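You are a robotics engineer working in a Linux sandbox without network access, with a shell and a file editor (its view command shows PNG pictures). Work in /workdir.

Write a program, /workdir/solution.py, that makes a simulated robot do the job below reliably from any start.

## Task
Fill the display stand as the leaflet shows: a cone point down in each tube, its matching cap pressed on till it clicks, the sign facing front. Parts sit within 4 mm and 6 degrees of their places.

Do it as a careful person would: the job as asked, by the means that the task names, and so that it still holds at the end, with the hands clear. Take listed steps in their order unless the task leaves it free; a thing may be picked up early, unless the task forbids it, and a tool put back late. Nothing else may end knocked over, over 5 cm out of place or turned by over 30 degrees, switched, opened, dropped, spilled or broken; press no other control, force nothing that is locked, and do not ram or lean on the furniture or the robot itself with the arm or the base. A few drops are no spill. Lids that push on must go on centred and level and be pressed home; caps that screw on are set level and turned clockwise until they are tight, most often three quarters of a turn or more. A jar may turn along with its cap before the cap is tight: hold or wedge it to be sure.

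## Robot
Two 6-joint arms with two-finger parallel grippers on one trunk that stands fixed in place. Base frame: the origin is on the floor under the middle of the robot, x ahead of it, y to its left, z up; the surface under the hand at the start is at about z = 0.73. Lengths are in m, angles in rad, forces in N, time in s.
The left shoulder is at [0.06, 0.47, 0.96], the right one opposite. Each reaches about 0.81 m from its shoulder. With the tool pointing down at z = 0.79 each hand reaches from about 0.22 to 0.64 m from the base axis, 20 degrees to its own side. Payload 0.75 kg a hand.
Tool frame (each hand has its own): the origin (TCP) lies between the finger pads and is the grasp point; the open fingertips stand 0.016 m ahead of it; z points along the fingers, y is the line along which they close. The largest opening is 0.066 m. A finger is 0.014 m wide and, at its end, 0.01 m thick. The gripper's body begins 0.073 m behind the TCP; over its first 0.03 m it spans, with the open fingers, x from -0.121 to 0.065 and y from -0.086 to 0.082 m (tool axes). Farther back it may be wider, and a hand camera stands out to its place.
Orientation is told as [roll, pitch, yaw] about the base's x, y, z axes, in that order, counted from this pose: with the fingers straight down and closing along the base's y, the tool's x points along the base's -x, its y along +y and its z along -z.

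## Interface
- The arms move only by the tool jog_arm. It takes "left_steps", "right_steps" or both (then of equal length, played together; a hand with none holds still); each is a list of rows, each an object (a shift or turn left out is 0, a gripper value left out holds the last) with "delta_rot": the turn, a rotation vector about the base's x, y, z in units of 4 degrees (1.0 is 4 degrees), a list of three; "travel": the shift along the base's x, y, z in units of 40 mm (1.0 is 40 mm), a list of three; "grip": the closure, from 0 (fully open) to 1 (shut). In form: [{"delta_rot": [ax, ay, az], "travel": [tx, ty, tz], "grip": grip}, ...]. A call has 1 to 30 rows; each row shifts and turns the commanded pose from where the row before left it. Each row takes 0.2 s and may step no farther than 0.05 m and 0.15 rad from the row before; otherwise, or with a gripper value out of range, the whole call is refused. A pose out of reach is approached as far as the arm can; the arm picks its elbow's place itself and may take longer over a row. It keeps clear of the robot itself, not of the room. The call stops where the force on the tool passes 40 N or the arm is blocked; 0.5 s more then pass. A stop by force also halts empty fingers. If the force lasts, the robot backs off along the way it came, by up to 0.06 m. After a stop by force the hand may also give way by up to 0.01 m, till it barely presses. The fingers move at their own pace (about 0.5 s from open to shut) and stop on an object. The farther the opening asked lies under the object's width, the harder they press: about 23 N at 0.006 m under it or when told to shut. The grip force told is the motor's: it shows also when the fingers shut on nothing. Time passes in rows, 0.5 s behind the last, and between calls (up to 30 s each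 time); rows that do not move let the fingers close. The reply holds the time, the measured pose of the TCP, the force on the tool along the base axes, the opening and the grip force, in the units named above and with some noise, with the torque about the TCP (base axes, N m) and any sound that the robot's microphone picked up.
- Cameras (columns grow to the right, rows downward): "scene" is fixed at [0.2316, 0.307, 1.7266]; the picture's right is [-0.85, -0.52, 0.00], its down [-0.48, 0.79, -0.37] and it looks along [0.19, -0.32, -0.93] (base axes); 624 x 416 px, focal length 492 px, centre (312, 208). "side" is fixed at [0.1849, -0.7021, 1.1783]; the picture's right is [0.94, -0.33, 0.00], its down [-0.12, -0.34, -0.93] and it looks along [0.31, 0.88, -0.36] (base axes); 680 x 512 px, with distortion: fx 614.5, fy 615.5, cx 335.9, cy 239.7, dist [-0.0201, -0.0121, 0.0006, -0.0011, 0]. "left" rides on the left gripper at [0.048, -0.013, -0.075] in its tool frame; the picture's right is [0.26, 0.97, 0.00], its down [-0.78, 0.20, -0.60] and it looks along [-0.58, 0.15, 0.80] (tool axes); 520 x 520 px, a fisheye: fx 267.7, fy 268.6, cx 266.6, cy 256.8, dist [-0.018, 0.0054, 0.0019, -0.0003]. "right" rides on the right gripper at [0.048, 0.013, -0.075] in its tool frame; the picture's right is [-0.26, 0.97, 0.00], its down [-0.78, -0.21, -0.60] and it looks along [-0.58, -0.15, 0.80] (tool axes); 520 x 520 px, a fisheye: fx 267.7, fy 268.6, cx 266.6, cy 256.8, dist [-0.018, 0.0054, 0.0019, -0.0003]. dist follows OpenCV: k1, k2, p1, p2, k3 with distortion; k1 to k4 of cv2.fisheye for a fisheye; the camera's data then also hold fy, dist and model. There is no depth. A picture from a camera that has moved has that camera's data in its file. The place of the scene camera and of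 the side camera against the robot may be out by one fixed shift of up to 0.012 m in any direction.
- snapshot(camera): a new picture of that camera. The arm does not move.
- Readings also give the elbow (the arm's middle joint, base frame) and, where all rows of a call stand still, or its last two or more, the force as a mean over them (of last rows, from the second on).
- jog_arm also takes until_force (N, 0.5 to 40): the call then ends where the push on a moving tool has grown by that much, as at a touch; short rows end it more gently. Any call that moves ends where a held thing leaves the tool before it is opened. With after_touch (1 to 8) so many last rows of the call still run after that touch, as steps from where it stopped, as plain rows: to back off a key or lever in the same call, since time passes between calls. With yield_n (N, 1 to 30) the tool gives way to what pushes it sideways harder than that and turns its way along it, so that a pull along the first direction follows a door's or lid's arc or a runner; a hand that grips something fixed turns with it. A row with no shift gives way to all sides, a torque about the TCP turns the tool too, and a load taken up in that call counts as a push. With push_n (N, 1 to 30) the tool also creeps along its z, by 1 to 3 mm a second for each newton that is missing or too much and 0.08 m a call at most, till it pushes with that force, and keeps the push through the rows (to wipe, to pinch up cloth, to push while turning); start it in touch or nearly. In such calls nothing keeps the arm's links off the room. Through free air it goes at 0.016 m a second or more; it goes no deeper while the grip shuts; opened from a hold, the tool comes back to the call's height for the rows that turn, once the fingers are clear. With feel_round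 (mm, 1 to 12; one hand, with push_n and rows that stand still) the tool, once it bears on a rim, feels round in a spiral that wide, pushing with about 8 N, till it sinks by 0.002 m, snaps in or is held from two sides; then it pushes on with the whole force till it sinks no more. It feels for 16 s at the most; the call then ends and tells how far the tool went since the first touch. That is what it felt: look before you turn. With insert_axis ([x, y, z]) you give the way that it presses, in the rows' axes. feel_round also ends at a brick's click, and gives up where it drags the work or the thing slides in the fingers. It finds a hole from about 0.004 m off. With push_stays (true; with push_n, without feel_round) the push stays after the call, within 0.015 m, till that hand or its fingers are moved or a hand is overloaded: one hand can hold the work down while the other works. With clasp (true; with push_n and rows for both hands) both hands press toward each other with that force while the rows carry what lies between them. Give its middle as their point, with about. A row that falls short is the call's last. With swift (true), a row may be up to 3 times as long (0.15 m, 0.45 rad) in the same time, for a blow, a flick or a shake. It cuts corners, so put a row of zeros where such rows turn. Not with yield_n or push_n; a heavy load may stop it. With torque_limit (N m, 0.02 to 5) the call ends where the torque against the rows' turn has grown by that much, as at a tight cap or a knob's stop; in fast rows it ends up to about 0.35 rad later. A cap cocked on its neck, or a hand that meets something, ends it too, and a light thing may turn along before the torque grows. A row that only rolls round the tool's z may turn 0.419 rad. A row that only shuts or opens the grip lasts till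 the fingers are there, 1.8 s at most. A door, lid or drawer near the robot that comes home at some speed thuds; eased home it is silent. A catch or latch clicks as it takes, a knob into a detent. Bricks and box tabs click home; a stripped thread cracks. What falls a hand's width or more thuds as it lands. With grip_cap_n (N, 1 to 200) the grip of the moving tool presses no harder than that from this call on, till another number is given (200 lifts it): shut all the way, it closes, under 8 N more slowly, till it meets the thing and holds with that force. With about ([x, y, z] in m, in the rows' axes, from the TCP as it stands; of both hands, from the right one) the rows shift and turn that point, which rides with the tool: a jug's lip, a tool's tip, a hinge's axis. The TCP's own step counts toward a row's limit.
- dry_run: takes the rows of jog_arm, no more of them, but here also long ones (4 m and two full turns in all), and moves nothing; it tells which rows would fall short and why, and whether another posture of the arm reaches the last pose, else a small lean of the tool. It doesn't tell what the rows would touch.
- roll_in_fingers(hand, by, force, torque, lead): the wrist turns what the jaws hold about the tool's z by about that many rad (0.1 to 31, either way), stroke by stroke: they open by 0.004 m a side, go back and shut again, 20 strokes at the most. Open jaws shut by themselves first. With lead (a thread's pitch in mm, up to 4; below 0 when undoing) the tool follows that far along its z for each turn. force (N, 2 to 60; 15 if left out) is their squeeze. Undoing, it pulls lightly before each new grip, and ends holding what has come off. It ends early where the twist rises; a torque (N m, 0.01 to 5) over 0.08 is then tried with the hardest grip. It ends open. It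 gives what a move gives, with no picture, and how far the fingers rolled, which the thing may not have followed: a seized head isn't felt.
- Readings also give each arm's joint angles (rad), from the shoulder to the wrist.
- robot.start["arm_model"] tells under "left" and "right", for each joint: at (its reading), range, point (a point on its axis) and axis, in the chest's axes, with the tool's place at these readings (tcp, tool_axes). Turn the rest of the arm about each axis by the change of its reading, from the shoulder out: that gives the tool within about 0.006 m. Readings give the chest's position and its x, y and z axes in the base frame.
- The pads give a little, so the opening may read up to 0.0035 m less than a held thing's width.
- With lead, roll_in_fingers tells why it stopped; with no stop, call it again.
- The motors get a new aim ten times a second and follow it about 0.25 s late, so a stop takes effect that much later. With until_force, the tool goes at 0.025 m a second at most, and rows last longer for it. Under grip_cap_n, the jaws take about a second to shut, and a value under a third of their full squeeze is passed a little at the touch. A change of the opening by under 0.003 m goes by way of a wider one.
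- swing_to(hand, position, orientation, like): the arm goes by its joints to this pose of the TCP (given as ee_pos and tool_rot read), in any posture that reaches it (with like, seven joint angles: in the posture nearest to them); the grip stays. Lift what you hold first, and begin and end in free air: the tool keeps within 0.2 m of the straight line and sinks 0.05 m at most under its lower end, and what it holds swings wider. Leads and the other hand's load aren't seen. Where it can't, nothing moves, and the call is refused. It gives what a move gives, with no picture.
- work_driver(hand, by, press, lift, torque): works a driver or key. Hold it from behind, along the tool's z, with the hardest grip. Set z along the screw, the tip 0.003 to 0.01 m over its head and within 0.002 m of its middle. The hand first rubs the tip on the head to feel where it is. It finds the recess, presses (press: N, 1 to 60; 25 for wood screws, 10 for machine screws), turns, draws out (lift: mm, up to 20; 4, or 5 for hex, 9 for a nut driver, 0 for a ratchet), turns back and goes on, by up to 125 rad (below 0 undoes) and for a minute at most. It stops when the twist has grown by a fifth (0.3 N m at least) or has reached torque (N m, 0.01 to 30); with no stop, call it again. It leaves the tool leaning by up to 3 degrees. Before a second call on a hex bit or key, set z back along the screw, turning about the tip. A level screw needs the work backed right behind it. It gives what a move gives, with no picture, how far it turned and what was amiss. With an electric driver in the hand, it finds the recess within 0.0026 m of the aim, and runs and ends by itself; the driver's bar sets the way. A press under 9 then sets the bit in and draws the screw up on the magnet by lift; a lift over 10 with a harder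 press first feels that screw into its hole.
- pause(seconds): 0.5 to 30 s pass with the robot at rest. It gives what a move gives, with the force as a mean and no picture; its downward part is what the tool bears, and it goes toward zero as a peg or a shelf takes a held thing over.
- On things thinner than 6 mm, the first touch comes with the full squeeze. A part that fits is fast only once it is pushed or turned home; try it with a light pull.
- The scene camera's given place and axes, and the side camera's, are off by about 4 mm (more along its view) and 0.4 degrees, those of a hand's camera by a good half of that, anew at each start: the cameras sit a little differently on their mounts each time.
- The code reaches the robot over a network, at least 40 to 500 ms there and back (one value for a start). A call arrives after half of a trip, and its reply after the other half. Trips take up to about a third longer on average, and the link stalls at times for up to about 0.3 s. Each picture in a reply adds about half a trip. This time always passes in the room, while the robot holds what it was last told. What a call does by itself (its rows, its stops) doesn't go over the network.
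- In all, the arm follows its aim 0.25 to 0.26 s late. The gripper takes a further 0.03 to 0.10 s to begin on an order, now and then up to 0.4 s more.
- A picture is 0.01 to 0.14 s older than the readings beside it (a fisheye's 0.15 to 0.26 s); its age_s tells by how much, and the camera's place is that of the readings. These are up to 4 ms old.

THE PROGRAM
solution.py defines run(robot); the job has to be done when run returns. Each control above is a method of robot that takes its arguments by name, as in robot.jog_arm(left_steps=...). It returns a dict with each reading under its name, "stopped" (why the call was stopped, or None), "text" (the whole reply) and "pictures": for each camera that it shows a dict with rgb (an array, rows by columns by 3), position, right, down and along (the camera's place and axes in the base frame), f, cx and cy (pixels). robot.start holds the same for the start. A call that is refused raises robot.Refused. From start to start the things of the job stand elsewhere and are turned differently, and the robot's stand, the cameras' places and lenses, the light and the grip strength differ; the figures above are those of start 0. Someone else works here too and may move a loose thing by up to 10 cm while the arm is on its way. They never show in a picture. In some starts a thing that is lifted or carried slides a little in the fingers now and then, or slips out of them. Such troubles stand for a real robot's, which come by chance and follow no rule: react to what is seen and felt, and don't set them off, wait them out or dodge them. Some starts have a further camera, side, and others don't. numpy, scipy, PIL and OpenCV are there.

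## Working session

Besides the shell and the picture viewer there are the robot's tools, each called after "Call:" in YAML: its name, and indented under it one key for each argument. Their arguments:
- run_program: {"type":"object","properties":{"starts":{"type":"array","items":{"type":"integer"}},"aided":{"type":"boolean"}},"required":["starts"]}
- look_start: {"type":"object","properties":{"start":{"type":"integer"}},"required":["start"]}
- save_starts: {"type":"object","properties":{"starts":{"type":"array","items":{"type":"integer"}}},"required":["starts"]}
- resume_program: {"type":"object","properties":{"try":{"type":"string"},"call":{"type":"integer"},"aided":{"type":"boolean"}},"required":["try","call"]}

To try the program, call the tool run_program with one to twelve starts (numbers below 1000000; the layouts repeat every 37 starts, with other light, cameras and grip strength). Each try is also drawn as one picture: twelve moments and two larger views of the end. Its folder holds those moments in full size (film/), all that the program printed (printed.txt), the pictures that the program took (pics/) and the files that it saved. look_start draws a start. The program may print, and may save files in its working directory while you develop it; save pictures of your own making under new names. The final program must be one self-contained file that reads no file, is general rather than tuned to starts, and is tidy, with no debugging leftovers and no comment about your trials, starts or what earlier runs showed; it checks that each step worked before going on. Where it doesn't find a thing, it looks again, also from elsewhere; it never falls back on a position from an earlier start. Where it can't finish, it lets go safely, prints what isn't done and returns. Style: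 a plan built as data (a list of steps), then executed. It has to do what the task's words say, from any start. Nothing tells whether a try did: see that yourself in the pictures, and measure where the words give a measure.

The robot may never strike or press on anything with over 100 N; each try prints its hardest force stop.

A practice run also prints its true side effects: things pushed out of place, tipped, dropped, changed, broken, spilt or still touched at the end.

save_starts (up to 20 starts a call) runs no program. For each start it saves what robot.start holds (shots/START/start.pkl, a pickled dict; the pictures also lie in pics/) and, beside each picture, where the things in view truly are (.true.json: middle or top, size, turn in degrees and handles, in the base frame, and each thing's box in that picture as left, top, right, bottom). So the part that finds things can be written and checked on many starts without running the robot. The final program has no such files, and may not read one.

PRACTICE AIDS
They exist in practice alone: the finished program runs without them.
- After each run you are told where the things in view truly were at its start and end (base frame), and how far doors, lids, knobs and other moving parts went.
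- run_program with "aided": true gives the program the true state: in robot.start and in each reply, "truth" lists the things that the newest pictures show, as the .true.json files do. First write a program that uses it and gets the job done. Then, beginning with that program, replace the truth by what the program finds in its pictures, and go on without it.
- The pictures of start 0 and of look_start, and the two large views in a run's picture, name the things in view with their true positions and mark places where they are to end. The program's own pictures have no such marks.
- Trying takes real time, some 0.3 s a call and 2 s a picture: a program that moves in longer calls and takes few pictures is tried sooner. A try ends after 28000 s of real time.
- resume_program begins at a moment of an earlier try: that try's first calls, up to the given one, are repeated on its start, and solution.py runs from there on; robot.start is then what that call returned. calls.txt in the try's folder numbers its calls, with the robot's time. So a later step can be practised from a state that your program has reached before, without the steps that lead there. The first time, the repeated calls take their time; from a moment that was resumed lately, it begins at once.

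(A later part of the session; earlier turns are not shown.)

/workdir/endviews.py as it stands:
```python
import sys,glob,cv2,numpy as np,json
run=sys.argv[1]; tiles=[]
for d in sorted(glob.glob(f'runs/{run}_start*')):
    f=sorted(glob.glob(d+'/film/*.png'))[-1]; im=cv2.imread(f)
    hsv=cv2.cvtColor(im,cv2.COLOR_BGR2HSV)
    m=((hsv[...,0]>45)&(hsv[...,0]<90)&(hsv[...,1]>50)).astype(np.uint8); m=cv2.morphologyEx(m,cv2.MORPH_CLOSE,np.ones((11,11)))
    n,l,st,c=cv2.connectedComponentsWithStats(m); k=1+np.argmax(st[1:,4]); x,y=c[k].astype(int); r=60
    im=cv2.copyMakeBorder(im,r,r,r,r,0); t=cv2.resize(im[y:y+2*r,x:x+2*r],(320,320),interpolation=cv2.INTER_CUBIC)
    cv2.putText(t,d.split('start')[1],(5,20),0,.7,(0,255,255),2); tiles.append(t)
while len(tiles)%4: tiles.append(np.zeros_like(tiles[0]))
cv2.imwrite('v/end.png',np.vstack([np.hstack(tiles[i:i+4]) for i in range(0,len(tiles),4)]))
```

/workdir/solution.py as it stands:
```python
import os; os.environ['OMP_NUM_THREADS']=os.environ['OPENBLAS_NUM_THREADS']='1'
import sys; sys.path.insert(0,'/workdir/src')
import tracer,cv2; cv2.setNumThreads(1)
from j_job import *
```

Call:
run_program:
  starts: [266,303,229,340,377,231,232,234,235,236,220,221]

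```text
start 266: the program ran to its end; ended at 925 s after 423 calls; force stops 0; side effects: none; picture: runs/031_start266/film.png
truly, at the start (base frame, m): display stand middle [0.362, 0.084, 0.758], turned -80.0 degrees; clear tube middle [0.432, 0.334, 0.795], turned -82.0 degrees; brown cone middle [0.366, -0.127, 0.792], turned -93.0 degrees; clear tube middle [0.438, 0.289, 0.795], turned -82.0 degrees; white cone middle [0.276, -0.121, 0.792], turned -93.0 degrees; clear tube middle [0.445, 0.243, 0.795], turned -82.0 degrees; pink cone middle [0.321, -0.124, 0.792], turned -93.0 degrees; clear tube middle [0.477, 0.341, 0.795], turned -82.0 degrees; brown cone middle [0.364, -0.165, 0.792], turned -93.0 degrees; clear tube middle [0.484, 0.295, 0.795], turned -82.0 degrees; white cone middle [0.274, -0.159, 0.792], turned -93.0 degrees; clear tube middle [0.49, 0.25, 0.795], turned -82.0 degrees; pink cone middle [0.319, -0.162, 0.792], turned -93.0 degrees; sign middle [0.372, -0.294, 0.757], turned -113.0 degrees; brown cap middle [0.202, 0.17, 0.738], turned -70.0 degrees; white cap middle [0.342, 0.37, 0.738], turned -105.0 degrees
truly, at the end (base frame, m): display stand middle [0.362, 0.084, 0.758], turned -80.0 degrees; clear tube middle [0.358, 0.036, 0.797], turned -105.0 degrees; brown cone middle [0.343, 0.127, 0.796], turned -112.0 degrees; clear tube middle [0.35, 0.083, 0.797], turned -102.0 degrees; white cone middle [0.35, 0.083, 0.796], turned -44.0 degrees; clear tube middle [0.343, 0.127, 0.797], turned -54.0 degrees; pink cone middle [0.356, 0.038, 0.797], turned -105.0 degrees; clear tube middle [0.405, 0.045, 0.816], turned -103.0 degrees; brown cone middle [0.387, 0.135, 0.817], turned -165.0 degrees; clear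 tube middle [0.397, 0.09, 0.816], turned -92.0 degrees; white cone middle [0.396, 0.091, 0.817], turned -44.0 degrees; clear tube middle [0.39, 0.136, 0.816], turned -104.0 degrees; pink cone middle [0.405, 0.044, 0.817], turned -43.0 degrees; sign middle [0.314, 0.076, 0.757], turned -80.0 degrees; brown cap middle [0.39, 0.136, 0.873], turned 91.0 degrees; white cap middle [0.35, 0.083, 0.853], turned -113.0 degrees
stand a tube in hole 1: the tube catches on the rim
press a pink cap on tube 3: the pink cap is not where it was
done

start 303: the program ran to its end; ended at 800 s after 375 calls; force stops 0; side effects: none; picture: runs/031_start303/film.png
truly, at the start (base frame, m): display stand middle [0.362, 0.084, 0.758], turned -80.0 degrees; clear tube middle [0.432, 0.334, 0.795], turned -82.0 degrees; brown cone middle [0.366, -0.127, 0.792], turned -93.0 degrees; clear tube middle [0.438, 0.289, 0.795], turned -82.0 degrees; white cone middle [0.276, -0.121, 0.792], turned -93.0 degrees; clear tube middle [0.445, 0.243, 0.795], turned -82.0 degrees; pink cone middle [0.321, -0.124, 0.792], turned -93.0 degrees; clear tube middle [0.477, 0.341, 0.795], turned -82.0 degrees; brown cone middle [0.364, -0.165, 0.792], turned -93.0 degrees; clear tube middle [0.484, 0.295, 0.795], turned -82.0 degrees; white cone middle [0.274, -0.159, 0.792], turned -93.0 degrees; clear tube middle [0.49, 0.25, 0.795], turned -82.0 degrees; pink cone middle [0.319, -0.162, 0.792], turned -93.0 degrees; sign middle [0.372, -0.294, 0.757], turned -113.0 degrees; brown cap middle [0.202, 0.17, 0.738], turned -70.0 degrees; white cap middle [0.342, 0.37, 0.738], turned -105.0 degrees
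truly, at the end (base frame, m): display stand middle [0.362, 0.084, 0.758], turned -80.0 degrees; clear tube middle [0.357, 0.036, 0.797], turned -105.0 degrees; brown cone middle [0.341, 0.126, 0.796], turned -117.0 degrees; clear tube middle [0.35, 0.081, 0.797], turned -103.0 degrees; white cone middle [0.35, 0.083, 0.797], turned -103.0 degrees; clear tube middle [0.342, 0.127, 0.797], turned -102.0 degrees; pink cone middle [0.356, 0.034, 0.797], turned -105.0 degrees; clear tube middle [0.405, 0.044, 0.816], turned -104.0 degrees; brown cone middle [0.387, 0.135, 0.817], turned -164.0 degrees; clear tube middle [0.397, 0.09, 0.816], turned -93.0 degrees; white cone middle [0.397, 0.093, 0.817], turned -100.0 degrees; clear tube middle [0.389, 0.136, 0.816], turned -104.0 degrees; pink cone middle [0.404, 0.043, 0.816], turned -42.0 degrees; sign middle [0.313, 0.074, 0.757], turned -80.0 degrees; brown cap middle [0.389, 0.136, 0.873], turned 91.0 degrees; white cap middle [0.35, 0.081, 0.853], turned -113.0 degrees
press a brown cap on tube 1: the brown cap is not where it was
done

start 229: the program ran to its end; ended at 804 s after 387 calls; force stops 0; side effects: none; picture: runs/031_start229/film.png
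truly, at the start (base frame, m): display stand middle [0.362, 0.084, 0.758], turned -80.0 degrees; clear tube middle [0.432, 0.334, 0.795], turned -82.0 degrees; brown cone middle [0.366, -0.127, 0.792], turned -93.0 degrees; clear tube middle [0.438, 0.289, 0.795], turned -82.0 degrees; white cone middle [0.276, -0.121, 0.792], turned -93.0 degrees; clear tube middle [0.445, 0.243, 0.795], turned -82.0 degrees; pink cone middle [0.321, -0.124, 0.792], turned -93.0 degrees; clear tube middle [0.477, 0.341, 0.795], turned -82.0 degrees; brown cone middle [0.364, -0.165, 0.792], turned -93.0 degrees; clear tube middle [0.484, 0.295, 0.795], turned -82.0 degrees; white cone middle [0.274, -0.159, 0.792], turned -93.0 degrees; clear tube middle [0.49, 0.25, 0.795], turned -82.0 degrees; pink cone middle [0.319, -0.162, 0.792], turned -93.0 degrees; sign middle [0.372, -0.294, 0.757], turned -113.0 degrees; brown cap middle [0.202, 0.17, 0.738], turned -70.0 degrees; white cap middle [0.343, 0.37, 0.738], turned -105.0 degrees
truly, at the end (base frame, m): display stand middle [0.362, 0.084, 0.758], turned -80.0 degrees; clear tube middle [0.358, 0.036, 0.797], turned -104.0 degrees; brown cone middle [0.341, 0.127, 0.796], turned -116.0 degrees; clear tube middle [0.35, 0.082, 0.797], turned -104.0 degrees; white cone middle [0.35, 0.084, 0.797], turned -55.0 degrees; clear tube middle [0.342, 0.127, 0.797], turned -103.0 degrees; pink cone middle [0.357, 0.035, 0.797], turned -103.0 degrees; clear tube middle [0.406, 0.045, 0.816], turned -104.0 degrees; brown cone middle [0.388, 0.134, 0.817], turned -168.0 degrees; clear tube middle [0.397, 0.091, 0.816], turned -92.0 degrees; white cone middle [0.395, 0.092, 0.817], turned -45.0 degrees; clear tube middle [0.39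, 0.136, 0.816], turned -105.0 degrees; pink cone middle [0.405, 0.043, 0.816], turned -134.0 degrees; sign middle [0.314, 0.076, 0.757], turned -80.0 degrees; brown cap middle [0.39, 0.136, 0.873], turned 91.0 degrees; white cap middle [0.35, 0.082, 0.853], turned -113.0 degrees
done

start 340: the program ran to its end; ended at 865 s after 377 calls; force stops 0; side effects: none; picture: runs/031_start340/film.png
truly, at the start (base frame, m): display stand middle [0.362, 0.084, 0.758], turned -80.0 degrees; clear tube middle [0.432, 0.334, 0.795], turned -82.0 degrees; brown cone middle [0.366, -0.127, 0.792], turned -93.0 degrees; clear tube middle [0.438, 0.289, 0.795], turned -82.0 degrees; white cone middle [0.276, -0.121, 0.792], turned -93.0 degrees; clear tube middle [0.445, 0.243, 0.795], turned -82.0 degrees; pink cone middle [0.321, -0.124, 0.792], turned -93.0 degrees; clear tube middle [0.477, 0.341, 0.795], turned -82.0 degrees; brown cone middle [0.364, -0.165, 0.792], turned -93.0 degrees; clear tube middle [0.484, 0.295, 0.795], turned -82.0 degrees; white cone middle [0.274, -0.159, 0.792], turned -93.0 degrees; clear tube middle [0.49, 0.25, 0.795], turned -82.0 degrees; pink cone middle [0.319, -0.162, 0.792], turned -93.0 degrees; sign middle [0.372, -0.294, 0.757], turned -113.0 degrees; brown cap middle [0.202, 0.17, 0.738], turned -70.0 degrees; white cap middle [0.343, 0.37, 0.738], turned -105.0 degrees
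truly, at the end (base frame, m): display stand middle [0.362, 0.084, 0.758], turned -80.0 degrees; clear tube middle [0.358, 0.036, 0.797], turned -103.0 degrees; brown cone middle [0.389, 0.134, 0.817], turned -54.0 degrees; clear tube middle [0.351, 0.082, 0.797], turned -101.0 degrees; white cone middle [0.349, 0.082, 0.796], turned -40.0 degrees; clear tube middle [0.342, 0.128, 0.797], turned -107.0 degrees; pink cone middle [0.357, 0.037, 0.796], turned -103.0 degrees; clear tube middle [0.406, 0.044, 0.816], turned -104.0 degrees; brown cone middle [0.341, 0.126, 0.797], turned -132.0 degrees; clear tube middle [0.398, 0.09, 0.816], turned -92.0 degrees; white cone middle [0.396, 0.092, 0.817], turned -43.0 degrees; clear tube middle [0.389, 0.136, 0.816], turned -108.0 degrees; pink cone middle [0.404, 0.045, 0.816], turned -45.0 degrees; sign middle [0.314, 0.076, 0.757], turned -80.0 degrees; brown cap middle [0.389, 0.136, 0.873], turned 90.0 degrees; white cap middle [0.351, 0.082, 0.853], turned -112.0 degrees
done

start 377: the program ran to its end; ended at 812 s after 398 calls; force stops 0; side effects: none; picture: runs/031_start377/film.png
truly, at the start (base frame, m): display stand middle [0.362, 0.084, 0.758], turned -80.0 degrees; clear tube middle [0.432, 0.334, 0.795], turned -82.0 degrees; brown cone middle [0.366, -0.127, 0.792], turned -93.0 degrees; clear tube middle [0.438, 0.289, 0.795], turned -82.0 degrees; white cone middle [0.276, -0.121, 0.792], turned -93.0 degrees; clear tube middle [0.445, 0.243, 0.795], turned -82.0 degrees; pink cone middle [0.321, -0.124, 0.792], turned -93.0 degrees; clear tube middle [0.477, 0.341, 0.795], turned -82.0 degrees; brown cone middle [0.364, -0.165, 0.792], turned -93.0 degrees; clear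 tube middle [0.484, 0.295, 0.795], turned -82.0 degrees; white cone middle [0.274, -0.159, 0.792], turned -93.0 degrees; clear tube middle [0.49, 0.25, 0.795], turned -82.0 degrees; pink cone middle [0.319, -0.162, 0.792], turned -93.0 degrees; sign middle [0.372, -0.294, 0.757], turned -113.0 degrees; brown cap middle [0.202, 0.17, 0.738], turned -70.0 degrees; white cap middle [0.342, 0.37, 0.738], turned -105.0 degrees
truly, at the end (base frame, m): display stand middle [0.362, 0.084, 0.758], turned -80.0 degrees; clear tube middle [0.357, 0.037, 0.797], turned -105.0 degrees; brown cone middle [0.389, 0.135, 0.816], turned -59.0 degrees; clear tube middle [0.35, 0.082, 0.797], turned -104.0 degrees; white cone middle [0.348, 0.083, 0.797], turned -43.0 degrees; clear tube middle [0.342, 0.127, 0.797], turned -104.0 degrees; pink cone middle [0.357, 0.038, 0.796], turned -105.0 degrees; clear tube middle [0.406, 0.045, 0.816], turned -105.0 degrees; brown cone middle [0.341, 0.125, 0.797], turned -130.0 degrees; clear tube middle [0.398, 0.09, 0.816], turned -92.0 degrees; white cone middle [0.397, 0.09, 0.816], turned -42.0 degrees; clear tube middle [0.389, 0.135, 0.816], turned -105.0 degrees; pink cone middle [0.406, 0.046, 0.816], turned -44.0 degrees; sign middle [0.314, 0.077, 0.757], turned -80.0 degrees; brown cap middle [0.389, 0.135, 0.873], turned 90.0 degrees; white cap middle [0.35, 0.082, 0.853], turned -113.0 degrees
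done

start 231: the program ran to its end; ended at 782 s after 377 calls; force stops 0; side effects: none; picture: runs/031_start231/film.png
truly, at the start (base frame, m): display stand middle [0.352, 0.024, 0.758], turned -122.0 degrees; clear tube middle [0.473, 0.272, 0.795], turned -62.0 degrees; brown cone middle [0.48, -0.178, 0.792], turned -90.0 degrees; clear tube middle [0.495, 0.231, 0.795], turned -62.0 degrees; white cone middle [0.39, -0.178, 0.792], turned -90.0 degrees; clear tube middle [0.516, 0.19, 0.795], turned -62.0 degrees; pink cone middle [0.435, -0.178, 0.792], turned -90.0 degrees; clear tube middle [0.514, 0.293, 0.795], turned -62.0 degrees; brown cone middle [0.481, -0.216, 0.792], turned -90.0 degrees; clear tube middle [0.535, 0.252, 0.795], turned -62.0 degrees; white cone middle [0.391, -0.216, 0.792], turned -90.0 degrees; clear tube middle [0.557, 0.212, 0.795], turned -62.0 degrees; pink cone middle [0.436, -0.216, 0.792], turned -90.0 degrees; sign middle [0.282, -0.181, 0.757], turned -88.0 degrees; brown cap middle [0.305, 0.152, 0.738], turned -59.0 degrees; white cap middle [0.399, 0.305, 0.738], turned -79.0 degrees
truly, at the end (base frame, m): display stand middle [0.352, 0.024, 0.758], turned -122.0 degrees; clear tube middle [0.316, -0.009, 0.797], turned -110.0 degrees; brown cone middle [0.365, 0.069, 0.797], turned -94.0 degrees; clear tube middle [0.358, -0.035, 0.816], turned -99.0 degrees; white cone middle [0.341, 0.03, 0.796], turned -111.0 degrees; clear tube middle [0.382, 0.004, 0.816], turned -104.0 degrees; pink cone middle [0.317, -0.006, 0.797], turned -82.0 degrees; clear tube middle [0.341, 0.029, 0.797], turned -113.0 degrees; brown cone middle [0.405, 0.044, 0.817], turned -16.0 degrees;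 clear tube middle [0.366, 0.068, 0.797], turned -123.0 degrees; white cone middle [0.382, 0.005, 0.816], turned -75.0 degrees; clear tube middle [0.407, 0.043, 0.816], turned -106.0 degrees; pink cone middle [0.358, -0.034, 0.816], turned -62.0 degrees; sign middle [0.311, 0.05, 0.757], turned -122.0 degrees; brown cap middle [0.366, 0.068, 0.853], turned -73.0 degrees; white cap middle [0.341, 0.029, 0.853], turned -129.0 degrees
put a white cone in tube 2: the cone has missed its tube
done

start 232: the program ran to its end; ended at 1023 s after 427 calls; force stops 0; side effects: none; picture: runs/031_start232/film.png
truly, at the start (base frame, m): display stand middle [0.365, 0.074, 0.758], turned -3.0 degrees; clear tube middle [0.5, 0.149, 0.795], turned -94.0 degrees; brown cone middle [0.421, -0.072, 0.792], turned -78.0 degrees; clear tube middle [0.497, 0.103, 0.795], turned -94.0 degrees; white cone middle [0.333, -0.09, 0.792], turned -78.0 degrees; clear tube middle [0.494, 0.057, 0.795], turned -94.0 degrees; pink cone middle [0.377, -0.081, 0.792], turned -78.0 degrees; clear tube middle [0.546, 0.146, 0.795], turned -94.0 degrees; brown cone middle [0.429, -0.109, 0.792], turned -78.0 degrees; clear tube middle [0.543, 0.1, 0.795], turned -94.0 degrees; white cone middle [0.341, -0.128, 0.792], turned -78.0 degrees; clear tube middle [0.54, 0.054, 0.795], turned -94.0 degrees; pink cone middle [0.385, -0.118, 0.792], turned -78.0 degrees; sign middle [0.503, -0.299, 0.757], turned -75.0 degrees; brown cap middle [0.236, 0.057, 0.738], turned -88.0 degrees; white cap middle [0.415, 0.257, 0.738], turned -78.0 degrees
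truly, at the end (base frame, m): display stand middle [0.365, 0.074, 0.758], turned -3.0 degrees; clear tube middle [0.411, 0.06, 0.797], turned -98.0 degrees; brown cone middle [0.32, 0.112, 0.816], turned -111.0 degrees; clear tube middle [0.365, 0.062, 0.797], turned -97.0 degrees; white cone middle [0.366, 0.062, 0.796], turned -74.0 degrees; clear tube middle [0.413, 0.108, 0.816], turned -98.0 degrees; pink cone middle [0.411, 0.061, 0.796], turned -88.0 degrees; clear tube middle [0.318, 0.064, 0.797], turned -98.0 degrees; brown cone middle [0.318, 0.062, 0.797], turned -68.0 degrees; clear tube middle [0.367, 0.109, 0.816], turned -122.0 degrees; white cone middle [0.367, 0.111, 0.816], turned -93.0 degrees; clear tube middle [0.321, 0.112, 0.816], turned -63.0 degrees; pink cone middle [0.412, 0.109, 0.816], turned -98.0 degrees; sign middle [0.361, 0.025, 0.757], turned -3.0 degrees; brown cap middle [0.318, 0.064, 0.853], turned 18.0 degrees; white cap middle [0.365, 0.062, 0.853], turned -78.0 degrees
press a brown cap on tube 4: the jaws have missed the brown cap
done

start 234: the program ran to its end; ended at 841 s after 377 calls; force stops 0; side effects: none; picture: runs/031_start234/film.png
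truly, at the start (base frame, m): display stand middle [0.496, 0.101, 0.758], turned -84.0 degrees; clear tube middle [0.634, 0.374, 0.795], turned -92.0 degrees; brown cone middle [0.506, -0.066, 0.792], turned -91.0 degrees; clear tube middle [0.632, 0.328, 0.795], turned -92.0 degrees; white cone middle [0.416, -0.064, 0.792], turned -91.0 degrees; clear tube middle [0.63, 0.282, 0.795], turned -92.0 degrees; pink cone middle [0.461, -0.065, 0.792], turned -91.0 degrees; clear tube middle [0.68, 0.372, 0.795], turned -92.0 degrees; brown cone middle [0.505, -0.104, 0.792], turned -91.0 degrees; clear tube middle [0.678, 0.327, 0.795], turned -92.0 degrees; white cone middle [0.415, -0.102, 0.792], turned -91.0 degrees; clear tube middle [0.676, 0.281, 0.795], turned -92.0 degrees; pink cone middle [0.46, -0.103, 0.792], turned -91.0 degrees; sign middle [0.491, -0.25, 0.757], turned -85.0 degrees; brown cap middle [0.389, 0.232, 0.738], turned -86.0 degrees; white cap middle [0.448, 0.402, 0.738], turned -94.0 degrees
truly, at the end (base frame, m): display stand middle [0.496, 0.101, 0.758], turned -84.0 degrees; clear tube middle [0.489, 0.054, 0.797], turned -94.0 degrees; brown cone middle [0.529, 0.15, 0.817], turned -120.0 degrees; clear tube middle [0.484, 0.1, 0.797], turned -95.0 degrees; white cone middle [0.487, 0.099, 0.797], turned -65.0 degrees; clear tube middle [0.48, 0.145, 0.797], turned -122.0 degrees; pink cone middle [0.491, 0.055, 0.796], turned -95.0 degrees; clear tube middle [0.537, 0.059, 0.816], turned -95.0 degrees; brown cone middle [0.481, 0.146, 0.797], turned -147.0 degrees; clear tube middle [0.533, 0.105, 0.816], turned -120.0 degrees; white cone middle [0.534, 0.105, 0.816], turned -96.0 degrees; clear tube middle [0.527, 0.149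, 0.816], turned -133.0 degrees; pink cone middle [0.538, 0.059, 0.816], turned -109.0 degrees; sign middle [0.448, 0.097, 0.757], turned -84.0 degrees; brown cap middle [0.527, 0.149, 0.873], turned -110.0 degrees; white cap middle [0.484, 0.1, 0.853], turned -118.0 degrees
done

start 235: the program ran to its end; ended at 1091 s after 436 calls; force stops 0; side effects: none; picture: runs/031_start235/film.png
truly, at the start (base frame, m): display stand middle [0.556, 0.018, 0.758], turned -178.0 degrees; clear tube middle [0.504, 0.265, 0.795], turned -94.0 degrees; brown cone middle [0.42, -0.097, 0.792], turned -116.0 degrees; clear tube middle [0.501, 0.219, 0.795], turned -94.0 degrees; white cone middle [0.339, -0.057, 0.792], turned -116.0 degrees; clear tube middle [0.497, 0.174, 0.795], turned -94.0 degrees; pink cone middle [0.379, -0.077, 0.792], turned -116.0 degrees; clear tube middle [0.55, 0.262, 0.795], turned -94.0 degrees; brown cone middle [0.403, -0.131, 0.792], turned -116.0 degrees; clear tube middle [0.547, 0.216, 0.795], turned -94.0 degrees; white cone middle [0.322, -0.092, 0.792], turned -116.0 degrees; clear tube middle [0.543, 0.17, 0.795], turned -94.0 degrees; pink cone middle [0.362, -0.111, 0.792], turned -116.0 degrees; sign middle [0.56, -0.216, 0.757], turned -104.0 degrees; brown cap middle [0.298, 0.073, 0.738], turned -96.0 degrees; white cap middle [0.293, 0.277, 0.738], turned 14.0 degrees
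truly, at the end (base frame, m): display stand middle [0.556, 0.018, 0.758], turned -178.0 degrees; clear tube middle [0.51, 0.029, 0.797], turned -82.0 degrees; brown cone middle [0.602, 0.032, 0.796], turned -112.0 degrees; clear tube middle [0.603, -0.016, 0.816], turned 145.0 degrees; white cone middle [0.557, 0.032, 0.797], turned -46.0 degrees; clear tube middle [0.602, 0.032, 0.797], turned 172.0 degrees; pink cone middle [0.509, 0.029, 0.796], turned -70.0 degrees; clear tube middle [0.511, -0.019, 0.816], turned 177.0 degrees; brown cone middle [0.603, -0.016, 0.816], turned 146.0 degrees; clear tube middle [0.557, -0.017, 0.816], turned 171.0 degrees; white cone middle [0.557, -0.015, 0.817], turned -141.0 degrees; clear tube middle [0.556, 0.03, 0.797], turned -166.0 degrees; pink cone middle [0.512, -0.02, 0.816], turned -115.0 degrees; sign middle [0.553, 0.067, 0.757], turned -178.0 degrees; brown cap middle [0.602, 0.032, 0.853], turned -179.0 degrees; white cap middle [0.557, -0.017, 0.873], turned -102.0 degrees
press a pink cap on tube 6: the pink cap catches on the rim
done

start 236: the program ran to its end; ended at 923 s after 412 calls; force stops 0; side effects: none; picture: runs/031_start236/film.png
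truly, at the start (base frame, m): display stand middle [0.549, 0.034, 0.758], turned 50.0 degrees; clear tube middle [0.639, 0.354, 0.795], turned -109.0 degrees; brown cone middle [0.526, -0.114, 0.792], turned -83.0 degrees; clear tube middle [0.624, 0.311, 0.795], turned -109.0 degrees; white cone middle [0.437, -0.126, 0.792], turned -83.0 degrees; clear tube middle [0.609, 0.267, 0.795], turned -109.0 degrees; pink cone middle [0.481, -0.12, 0.792], turned -83.0 degrees; clear tube middle [0.682, 0.339, 0.795], turned -109.0 degrees; brown cone middle [0.531, -0.152, 0.792], turned -83.0 degrees; clear tube middle [0.667, 0.296, 0.795], turned -109.0 degrees; white cone middle [0.442, -0.164, 0.792], turned -83.0 degrees; clear tube middle [0.652, 0.252, 0.795], turned -109.0 degrees; pink cone middle [0.486, -0.158, 0.792], turned -83.0 degrees; sign middle [0.524, -0.289, 0.757], turned -111.0 degrees; brown cap middle [0.449, 0.199, 0.738], turned -110.0 degrees; white cap middle [0.528, 0.328, 0.738], turned -101.0 degrees
truly, at the end (base frame, m): display stand middle [0.549, 0.035, 0.758], turned 51.0 degrees; clear tube middle [0.529, -0.008, 0.797], turned -94.0 degrees; brown cone middle [0.49, 0.022, 0.817], turned -101.0 degrees; clear tube middle [0.558, 0.028, 0.797], turned -106.0 degrees; white cone middle [0.557, 0.028, 0.796], turned -45.0 degrees; clear tube middle [0.491, 0.023, 0.816], turned -130.0 degrees; pink cone middle [0.55, 0.095, 0.817], turned -144.0 degrees; clear tube middle [0.587, 0.063, 0.797], turned -119.0 degrees; brown cone middle [0.528, -0.009, 0.796], turned -104.0 degrees; clear tube middle [0.55, 0.094, 0.816], turned -118.0 degrees; white cone middle [0.52, 0.056, 0.817], turned 20.0 degrees; clear tube middle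 [0.521, 0.058, 0.816], turned -129.0 degrees; pink cone middle [0.586, 0.062, 0.797], turned -127.0 degrees; sign middle [0.586, 0.004, 0.757], turned 50.0 degrees; brown cap middle [0.491, 0.023, 0.873], turned -73.0 degrees; white cap middle [0.558, 0.028, 0.853], turned -64.0 degrees
done

start 220: the program ran to its end; ended at 793 s after 365 calls; force stops 0; side effects: none; picture: runs/031_start220/film.png
truly, at the start (base frame, m): display stand middle [0.455, 0.039, 0.758], turned -4.0 degrees; clear tube middle [0.601, 0.302, 0.795], turned -77.0 degrees; brown cone middle [0.54, -0.091, 0.792], turned -89.0 degrees; clear tube middle [0.611, 0.257, 0.795], turned -77.0 degrees; white cone middle [0.45, -0.093, 0.792], turned -89.0 degrees; clear tube middle [0.621, 0.212, 0.795], turned -77.0 degrees; pink cone middle [0.495, -0.092, 0.792], turned -89.0 degrees; clear tube middle [0.646, 0.312, 0.795], turned -77.0 degrees; brown cone middle [0.541, -0.129, 0.792], turned -89.0 degrees; clear tube middle [0.656, 0.267, 0.795], turned -77.0 degrees; white cone middle [0.451, -0.131, 0.792], turned -89.0 degrees; clear tube middle [0.666, 0.222, 0.795], turned -77.0 degrees; pink cone middle [0.496, -0.13, 0.792], turned -89.0 degrees; sign middle [0.485, -0.305, 0.757], turned -101.0 degrees; brown cap middle [0.521, 0.245, 0.738], turned -84.0 degrees; white cap middle [0.534, 0.29, 0.738], turned -69.0 degrees
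truly, at the end (base frame, m): display stand middle [0.455, 0.039, 0.758], turned -4.0 degrees; clear tube middle [0.499, 0.023, 0.797], turned -87.0 degrees; brown cone middle [0.412, 0.076, 0.817], turned -98.0 degrees; clear tube middle [0.453, 0.026, 0.797], turned -100.0 degrees; white cone middle [0.452, 0.025, 0.797], turned -108.0 degrees; clear tube middle [0.503, 0.073, 0.816], turned -86.0 degrees; pink cone middle [0.502, 0.071, 0.816], turned -138.0 degrees; clear tube middle [0.408, 0.029, 0.797], turned -123.0 degrees; brown cone middle [0.407, 0.028, 0.797], turned -69.0 degrees; clear tube middle [0.457, 0.074, 0.816], turned -124.0 degrees; white cone middle [0.456, 0.075, 0.816], turned -124.0 degrees; clear tube middle [0.411, 0.077, 0.816], turned -122.0 degrees; pink cone middle [0.5, 0.024, 0.796], turned -112.0 degrees; sign middle [0.451, -0.009, 0.757], turned -4.0 degrees; brown cap middle [0.408, 0.029, 0.853], turned -101.0 degrees; white cap middle [0.457, 0.074, 0.873], turned -93.0 degrees
press a white cap on tube 2: the white cap is not where it was
done

start 221: the program ran to its end; ended at 959 s after 392 calls; force stops 0; side effects: none; picture: runs/031_start221/film.png
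truly, at the start (base frame, m): display stand middle [0.48, 0.086, 0.758], turned 35.0 degrees; clear tube middle [0.511, 0.335, 0.795], turned -63.0 degrees; brown cone middle [0.401, -0.06, 0.792], turned -66.0 degrees; clear tube middle [0.532, 0.294, 0.795], turned -63.0 degrees; white cone middle [0.319, -0.097, 0.792], turned -66.0 degrees; clear tube middle [0.553, 0.253, 0.795], turned -63.0 degrees; pink cone middle [0.36, -0.079, 0.792], turned -66.0 degrees; clear tube middle [0.552, 0.356, 0.795], turned -63.0 degrees; brown cone middle [0.416, -0.095, 0.792], turned -66.0 degrees; clear tube middle [0.573, 0.315, 0.795], turned -63.0 degrees; white cone middle [0.334, -0.132, 0.792], turned -66.0 degrees; clear tube middle [0.594, 0.275, 0.795], turned -63.0 degrees; pink cone middle [0.375, -0.113, 0.792], turned -66.0 degrees; sign middle [0.528, -0.179, 0.757], turned -97.0 degrees; brown cap middle [0.297, 0.134, 0.738], turned 151.0 degrees; white cap middle [0.292, 0.325, 0.738], turned -105.0 degrees
truly, at the end (base frame, m): display stand middle [0.48, 0.086, 0.758], turned 35.0 degrees; clear tube middle [0.525, 0.103, 0.797], turned -84.0 degrees; brown cone middle [0.448, 0.051, 0.797], turned -69.0 degrees; clear tube middle [0.449, 0.05, 0.797], turned -97.0 degrees; white cone middle [0.485, 0.077, 0.797], turned -47.0 degrees; clear tube middle [0.459, 0.115, 0.816], turned -96.0 degrees; pink cone middle [0.525, 0.104, 0.797], turned -50.0 degrees; clear tube middle [0.487, 0.077, 0.797], turned -97.0 degrees; brown cone middle [0.421, 0.09, 0.816], turned -14.0 degrees; clear tube middle [0.497, 0.142, 0.816], turned -85.0 degrees; white cone middle [0.46, 0.116, 0.816], turned -66.0 degrees; clear tube middle [0.422, 0.089, 0.816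], turned -86.0 degrees; pink cone middle [0.496, 0.144, 0.817], turned -53.0 degrees; sign middle [0.507, 0.046, 0.757], turned 35.0 degrees; brown cap middle [0.449, 0.05, 0.853], turned 162.0 degrees; white cap middle [0.459, 0.115, 0.873], turned -118.0 degrees
done
```

```bash
cd /workdir && ls && wc -l src/*.py solution.py && cat m2.txt | tail -20; ps aux | grep python | head
```

```text
__pycache__
build.py
cand1.py
cand_027.py
cand_029.py
caps.pkl
caps2.pkl
dev.py
devsol.py
droptest.py
dump.py
e1.py
e2.py
e3.py
e4.py
e5.py
e6.py
ed.py
endviews.py
exp.py
geomfit.py
good_026.py
good_027.py
held.py
m0.txt
m1.txt
m2.txt
mont.py
multi.py
pics
plot.py
runs
shots
show.py
solution.py
src
src_bak1
src_bak2
src_bak3
src_bak4
src_bak5
start0
stats.py
t1.py
t10.py
t11.py
t12.py
t13.py
t14.py
t15.py
t16.py
t17.py
t18.py
t19.py
t2.py
t20.py
t21.py
t22.py
t23.py
t24.py
t25.py
t26.py
t27.py
t28.py
t29.py
t3.py
t30.py
t31.py
t32.py
t33.py
t34.py
t35.py
t36.py
t37.py
t38.py
t39.py
t4.py
t40.py
t41.py
t42.py
t43.py
t44.py
t45.py
t46.py
t47.py
t48.py
t49.py
t5.py
t50.py
t51.py
t52.py
t53.py
t54.py
t55.py
t56.py
t57.py
t58.py
t59.py
t6.py
t60.py
t61.py
t62.py
t63.py
t64.py
t65.py
t66.py
t67.py
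t68.py
t69.py
t7.py
t70.py
t71.py
t72.py
t73.py
t74.py
t75.pkl
t75.py
t76.py
t77.py
t78.py
t79.py
t8.py
t80.py
t81.py
t82.py
t83.py
t84.py
t85.py
t86.py
t87.py
t88.py
t89.py
t9.py
t90.pkl
t90.py
t91.py
truth.py
v
   149 src/a_geom.py
    73 src/b_kin.py
   166 src/c_edges.py
   179 src/d_shapes.py
   349 src/e_world.py
   221 src/f_find.py
   190 src/g_arm.py
   343 src/h_plan.py
   229 src/i_cell.py
   459 src/j_job.py
    45 src/tracer.py
     4 solution.py
  2407 total
((15, 5, 10), 'put a brown cone in tube 1: no cone can be brought to its place', '', 'cone rack [ 0.55 -0.13]->[ 0.63 -0.07]', 18)
((23, 7, 4), 'stand a tube in hole 4: no tube can be brought to its place', '', 'tube rack [0.65 0.17]->[0.73 0.23]', 33)
((25, 7, 4), 'stand the sign in its slot: no sign can be brought to its place', '', 'stand [0.4  0.09]->[0.32 0.07]', 54)
((29, 7, 4), 'put a brown cone in tube 4: no cone can be brought to its place', '', 'stand [0.5  0.02]->[0.59 0.03]', 122)
4 of 148 fail
agent     4691 33.3  0.0   4320  2648 ?        S    20:05   0:00 grep python
```

```bash
cd /workdir && python endviews.py 031 && ls runs | tail -15
```

```text
029_start266
029_start303
030_start7
031_start220
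031_start221
031_start229
031_start231
031_start232
031_start234
031_start235
031_start236
031_start266
031_start303
031_start340
031_start377
```

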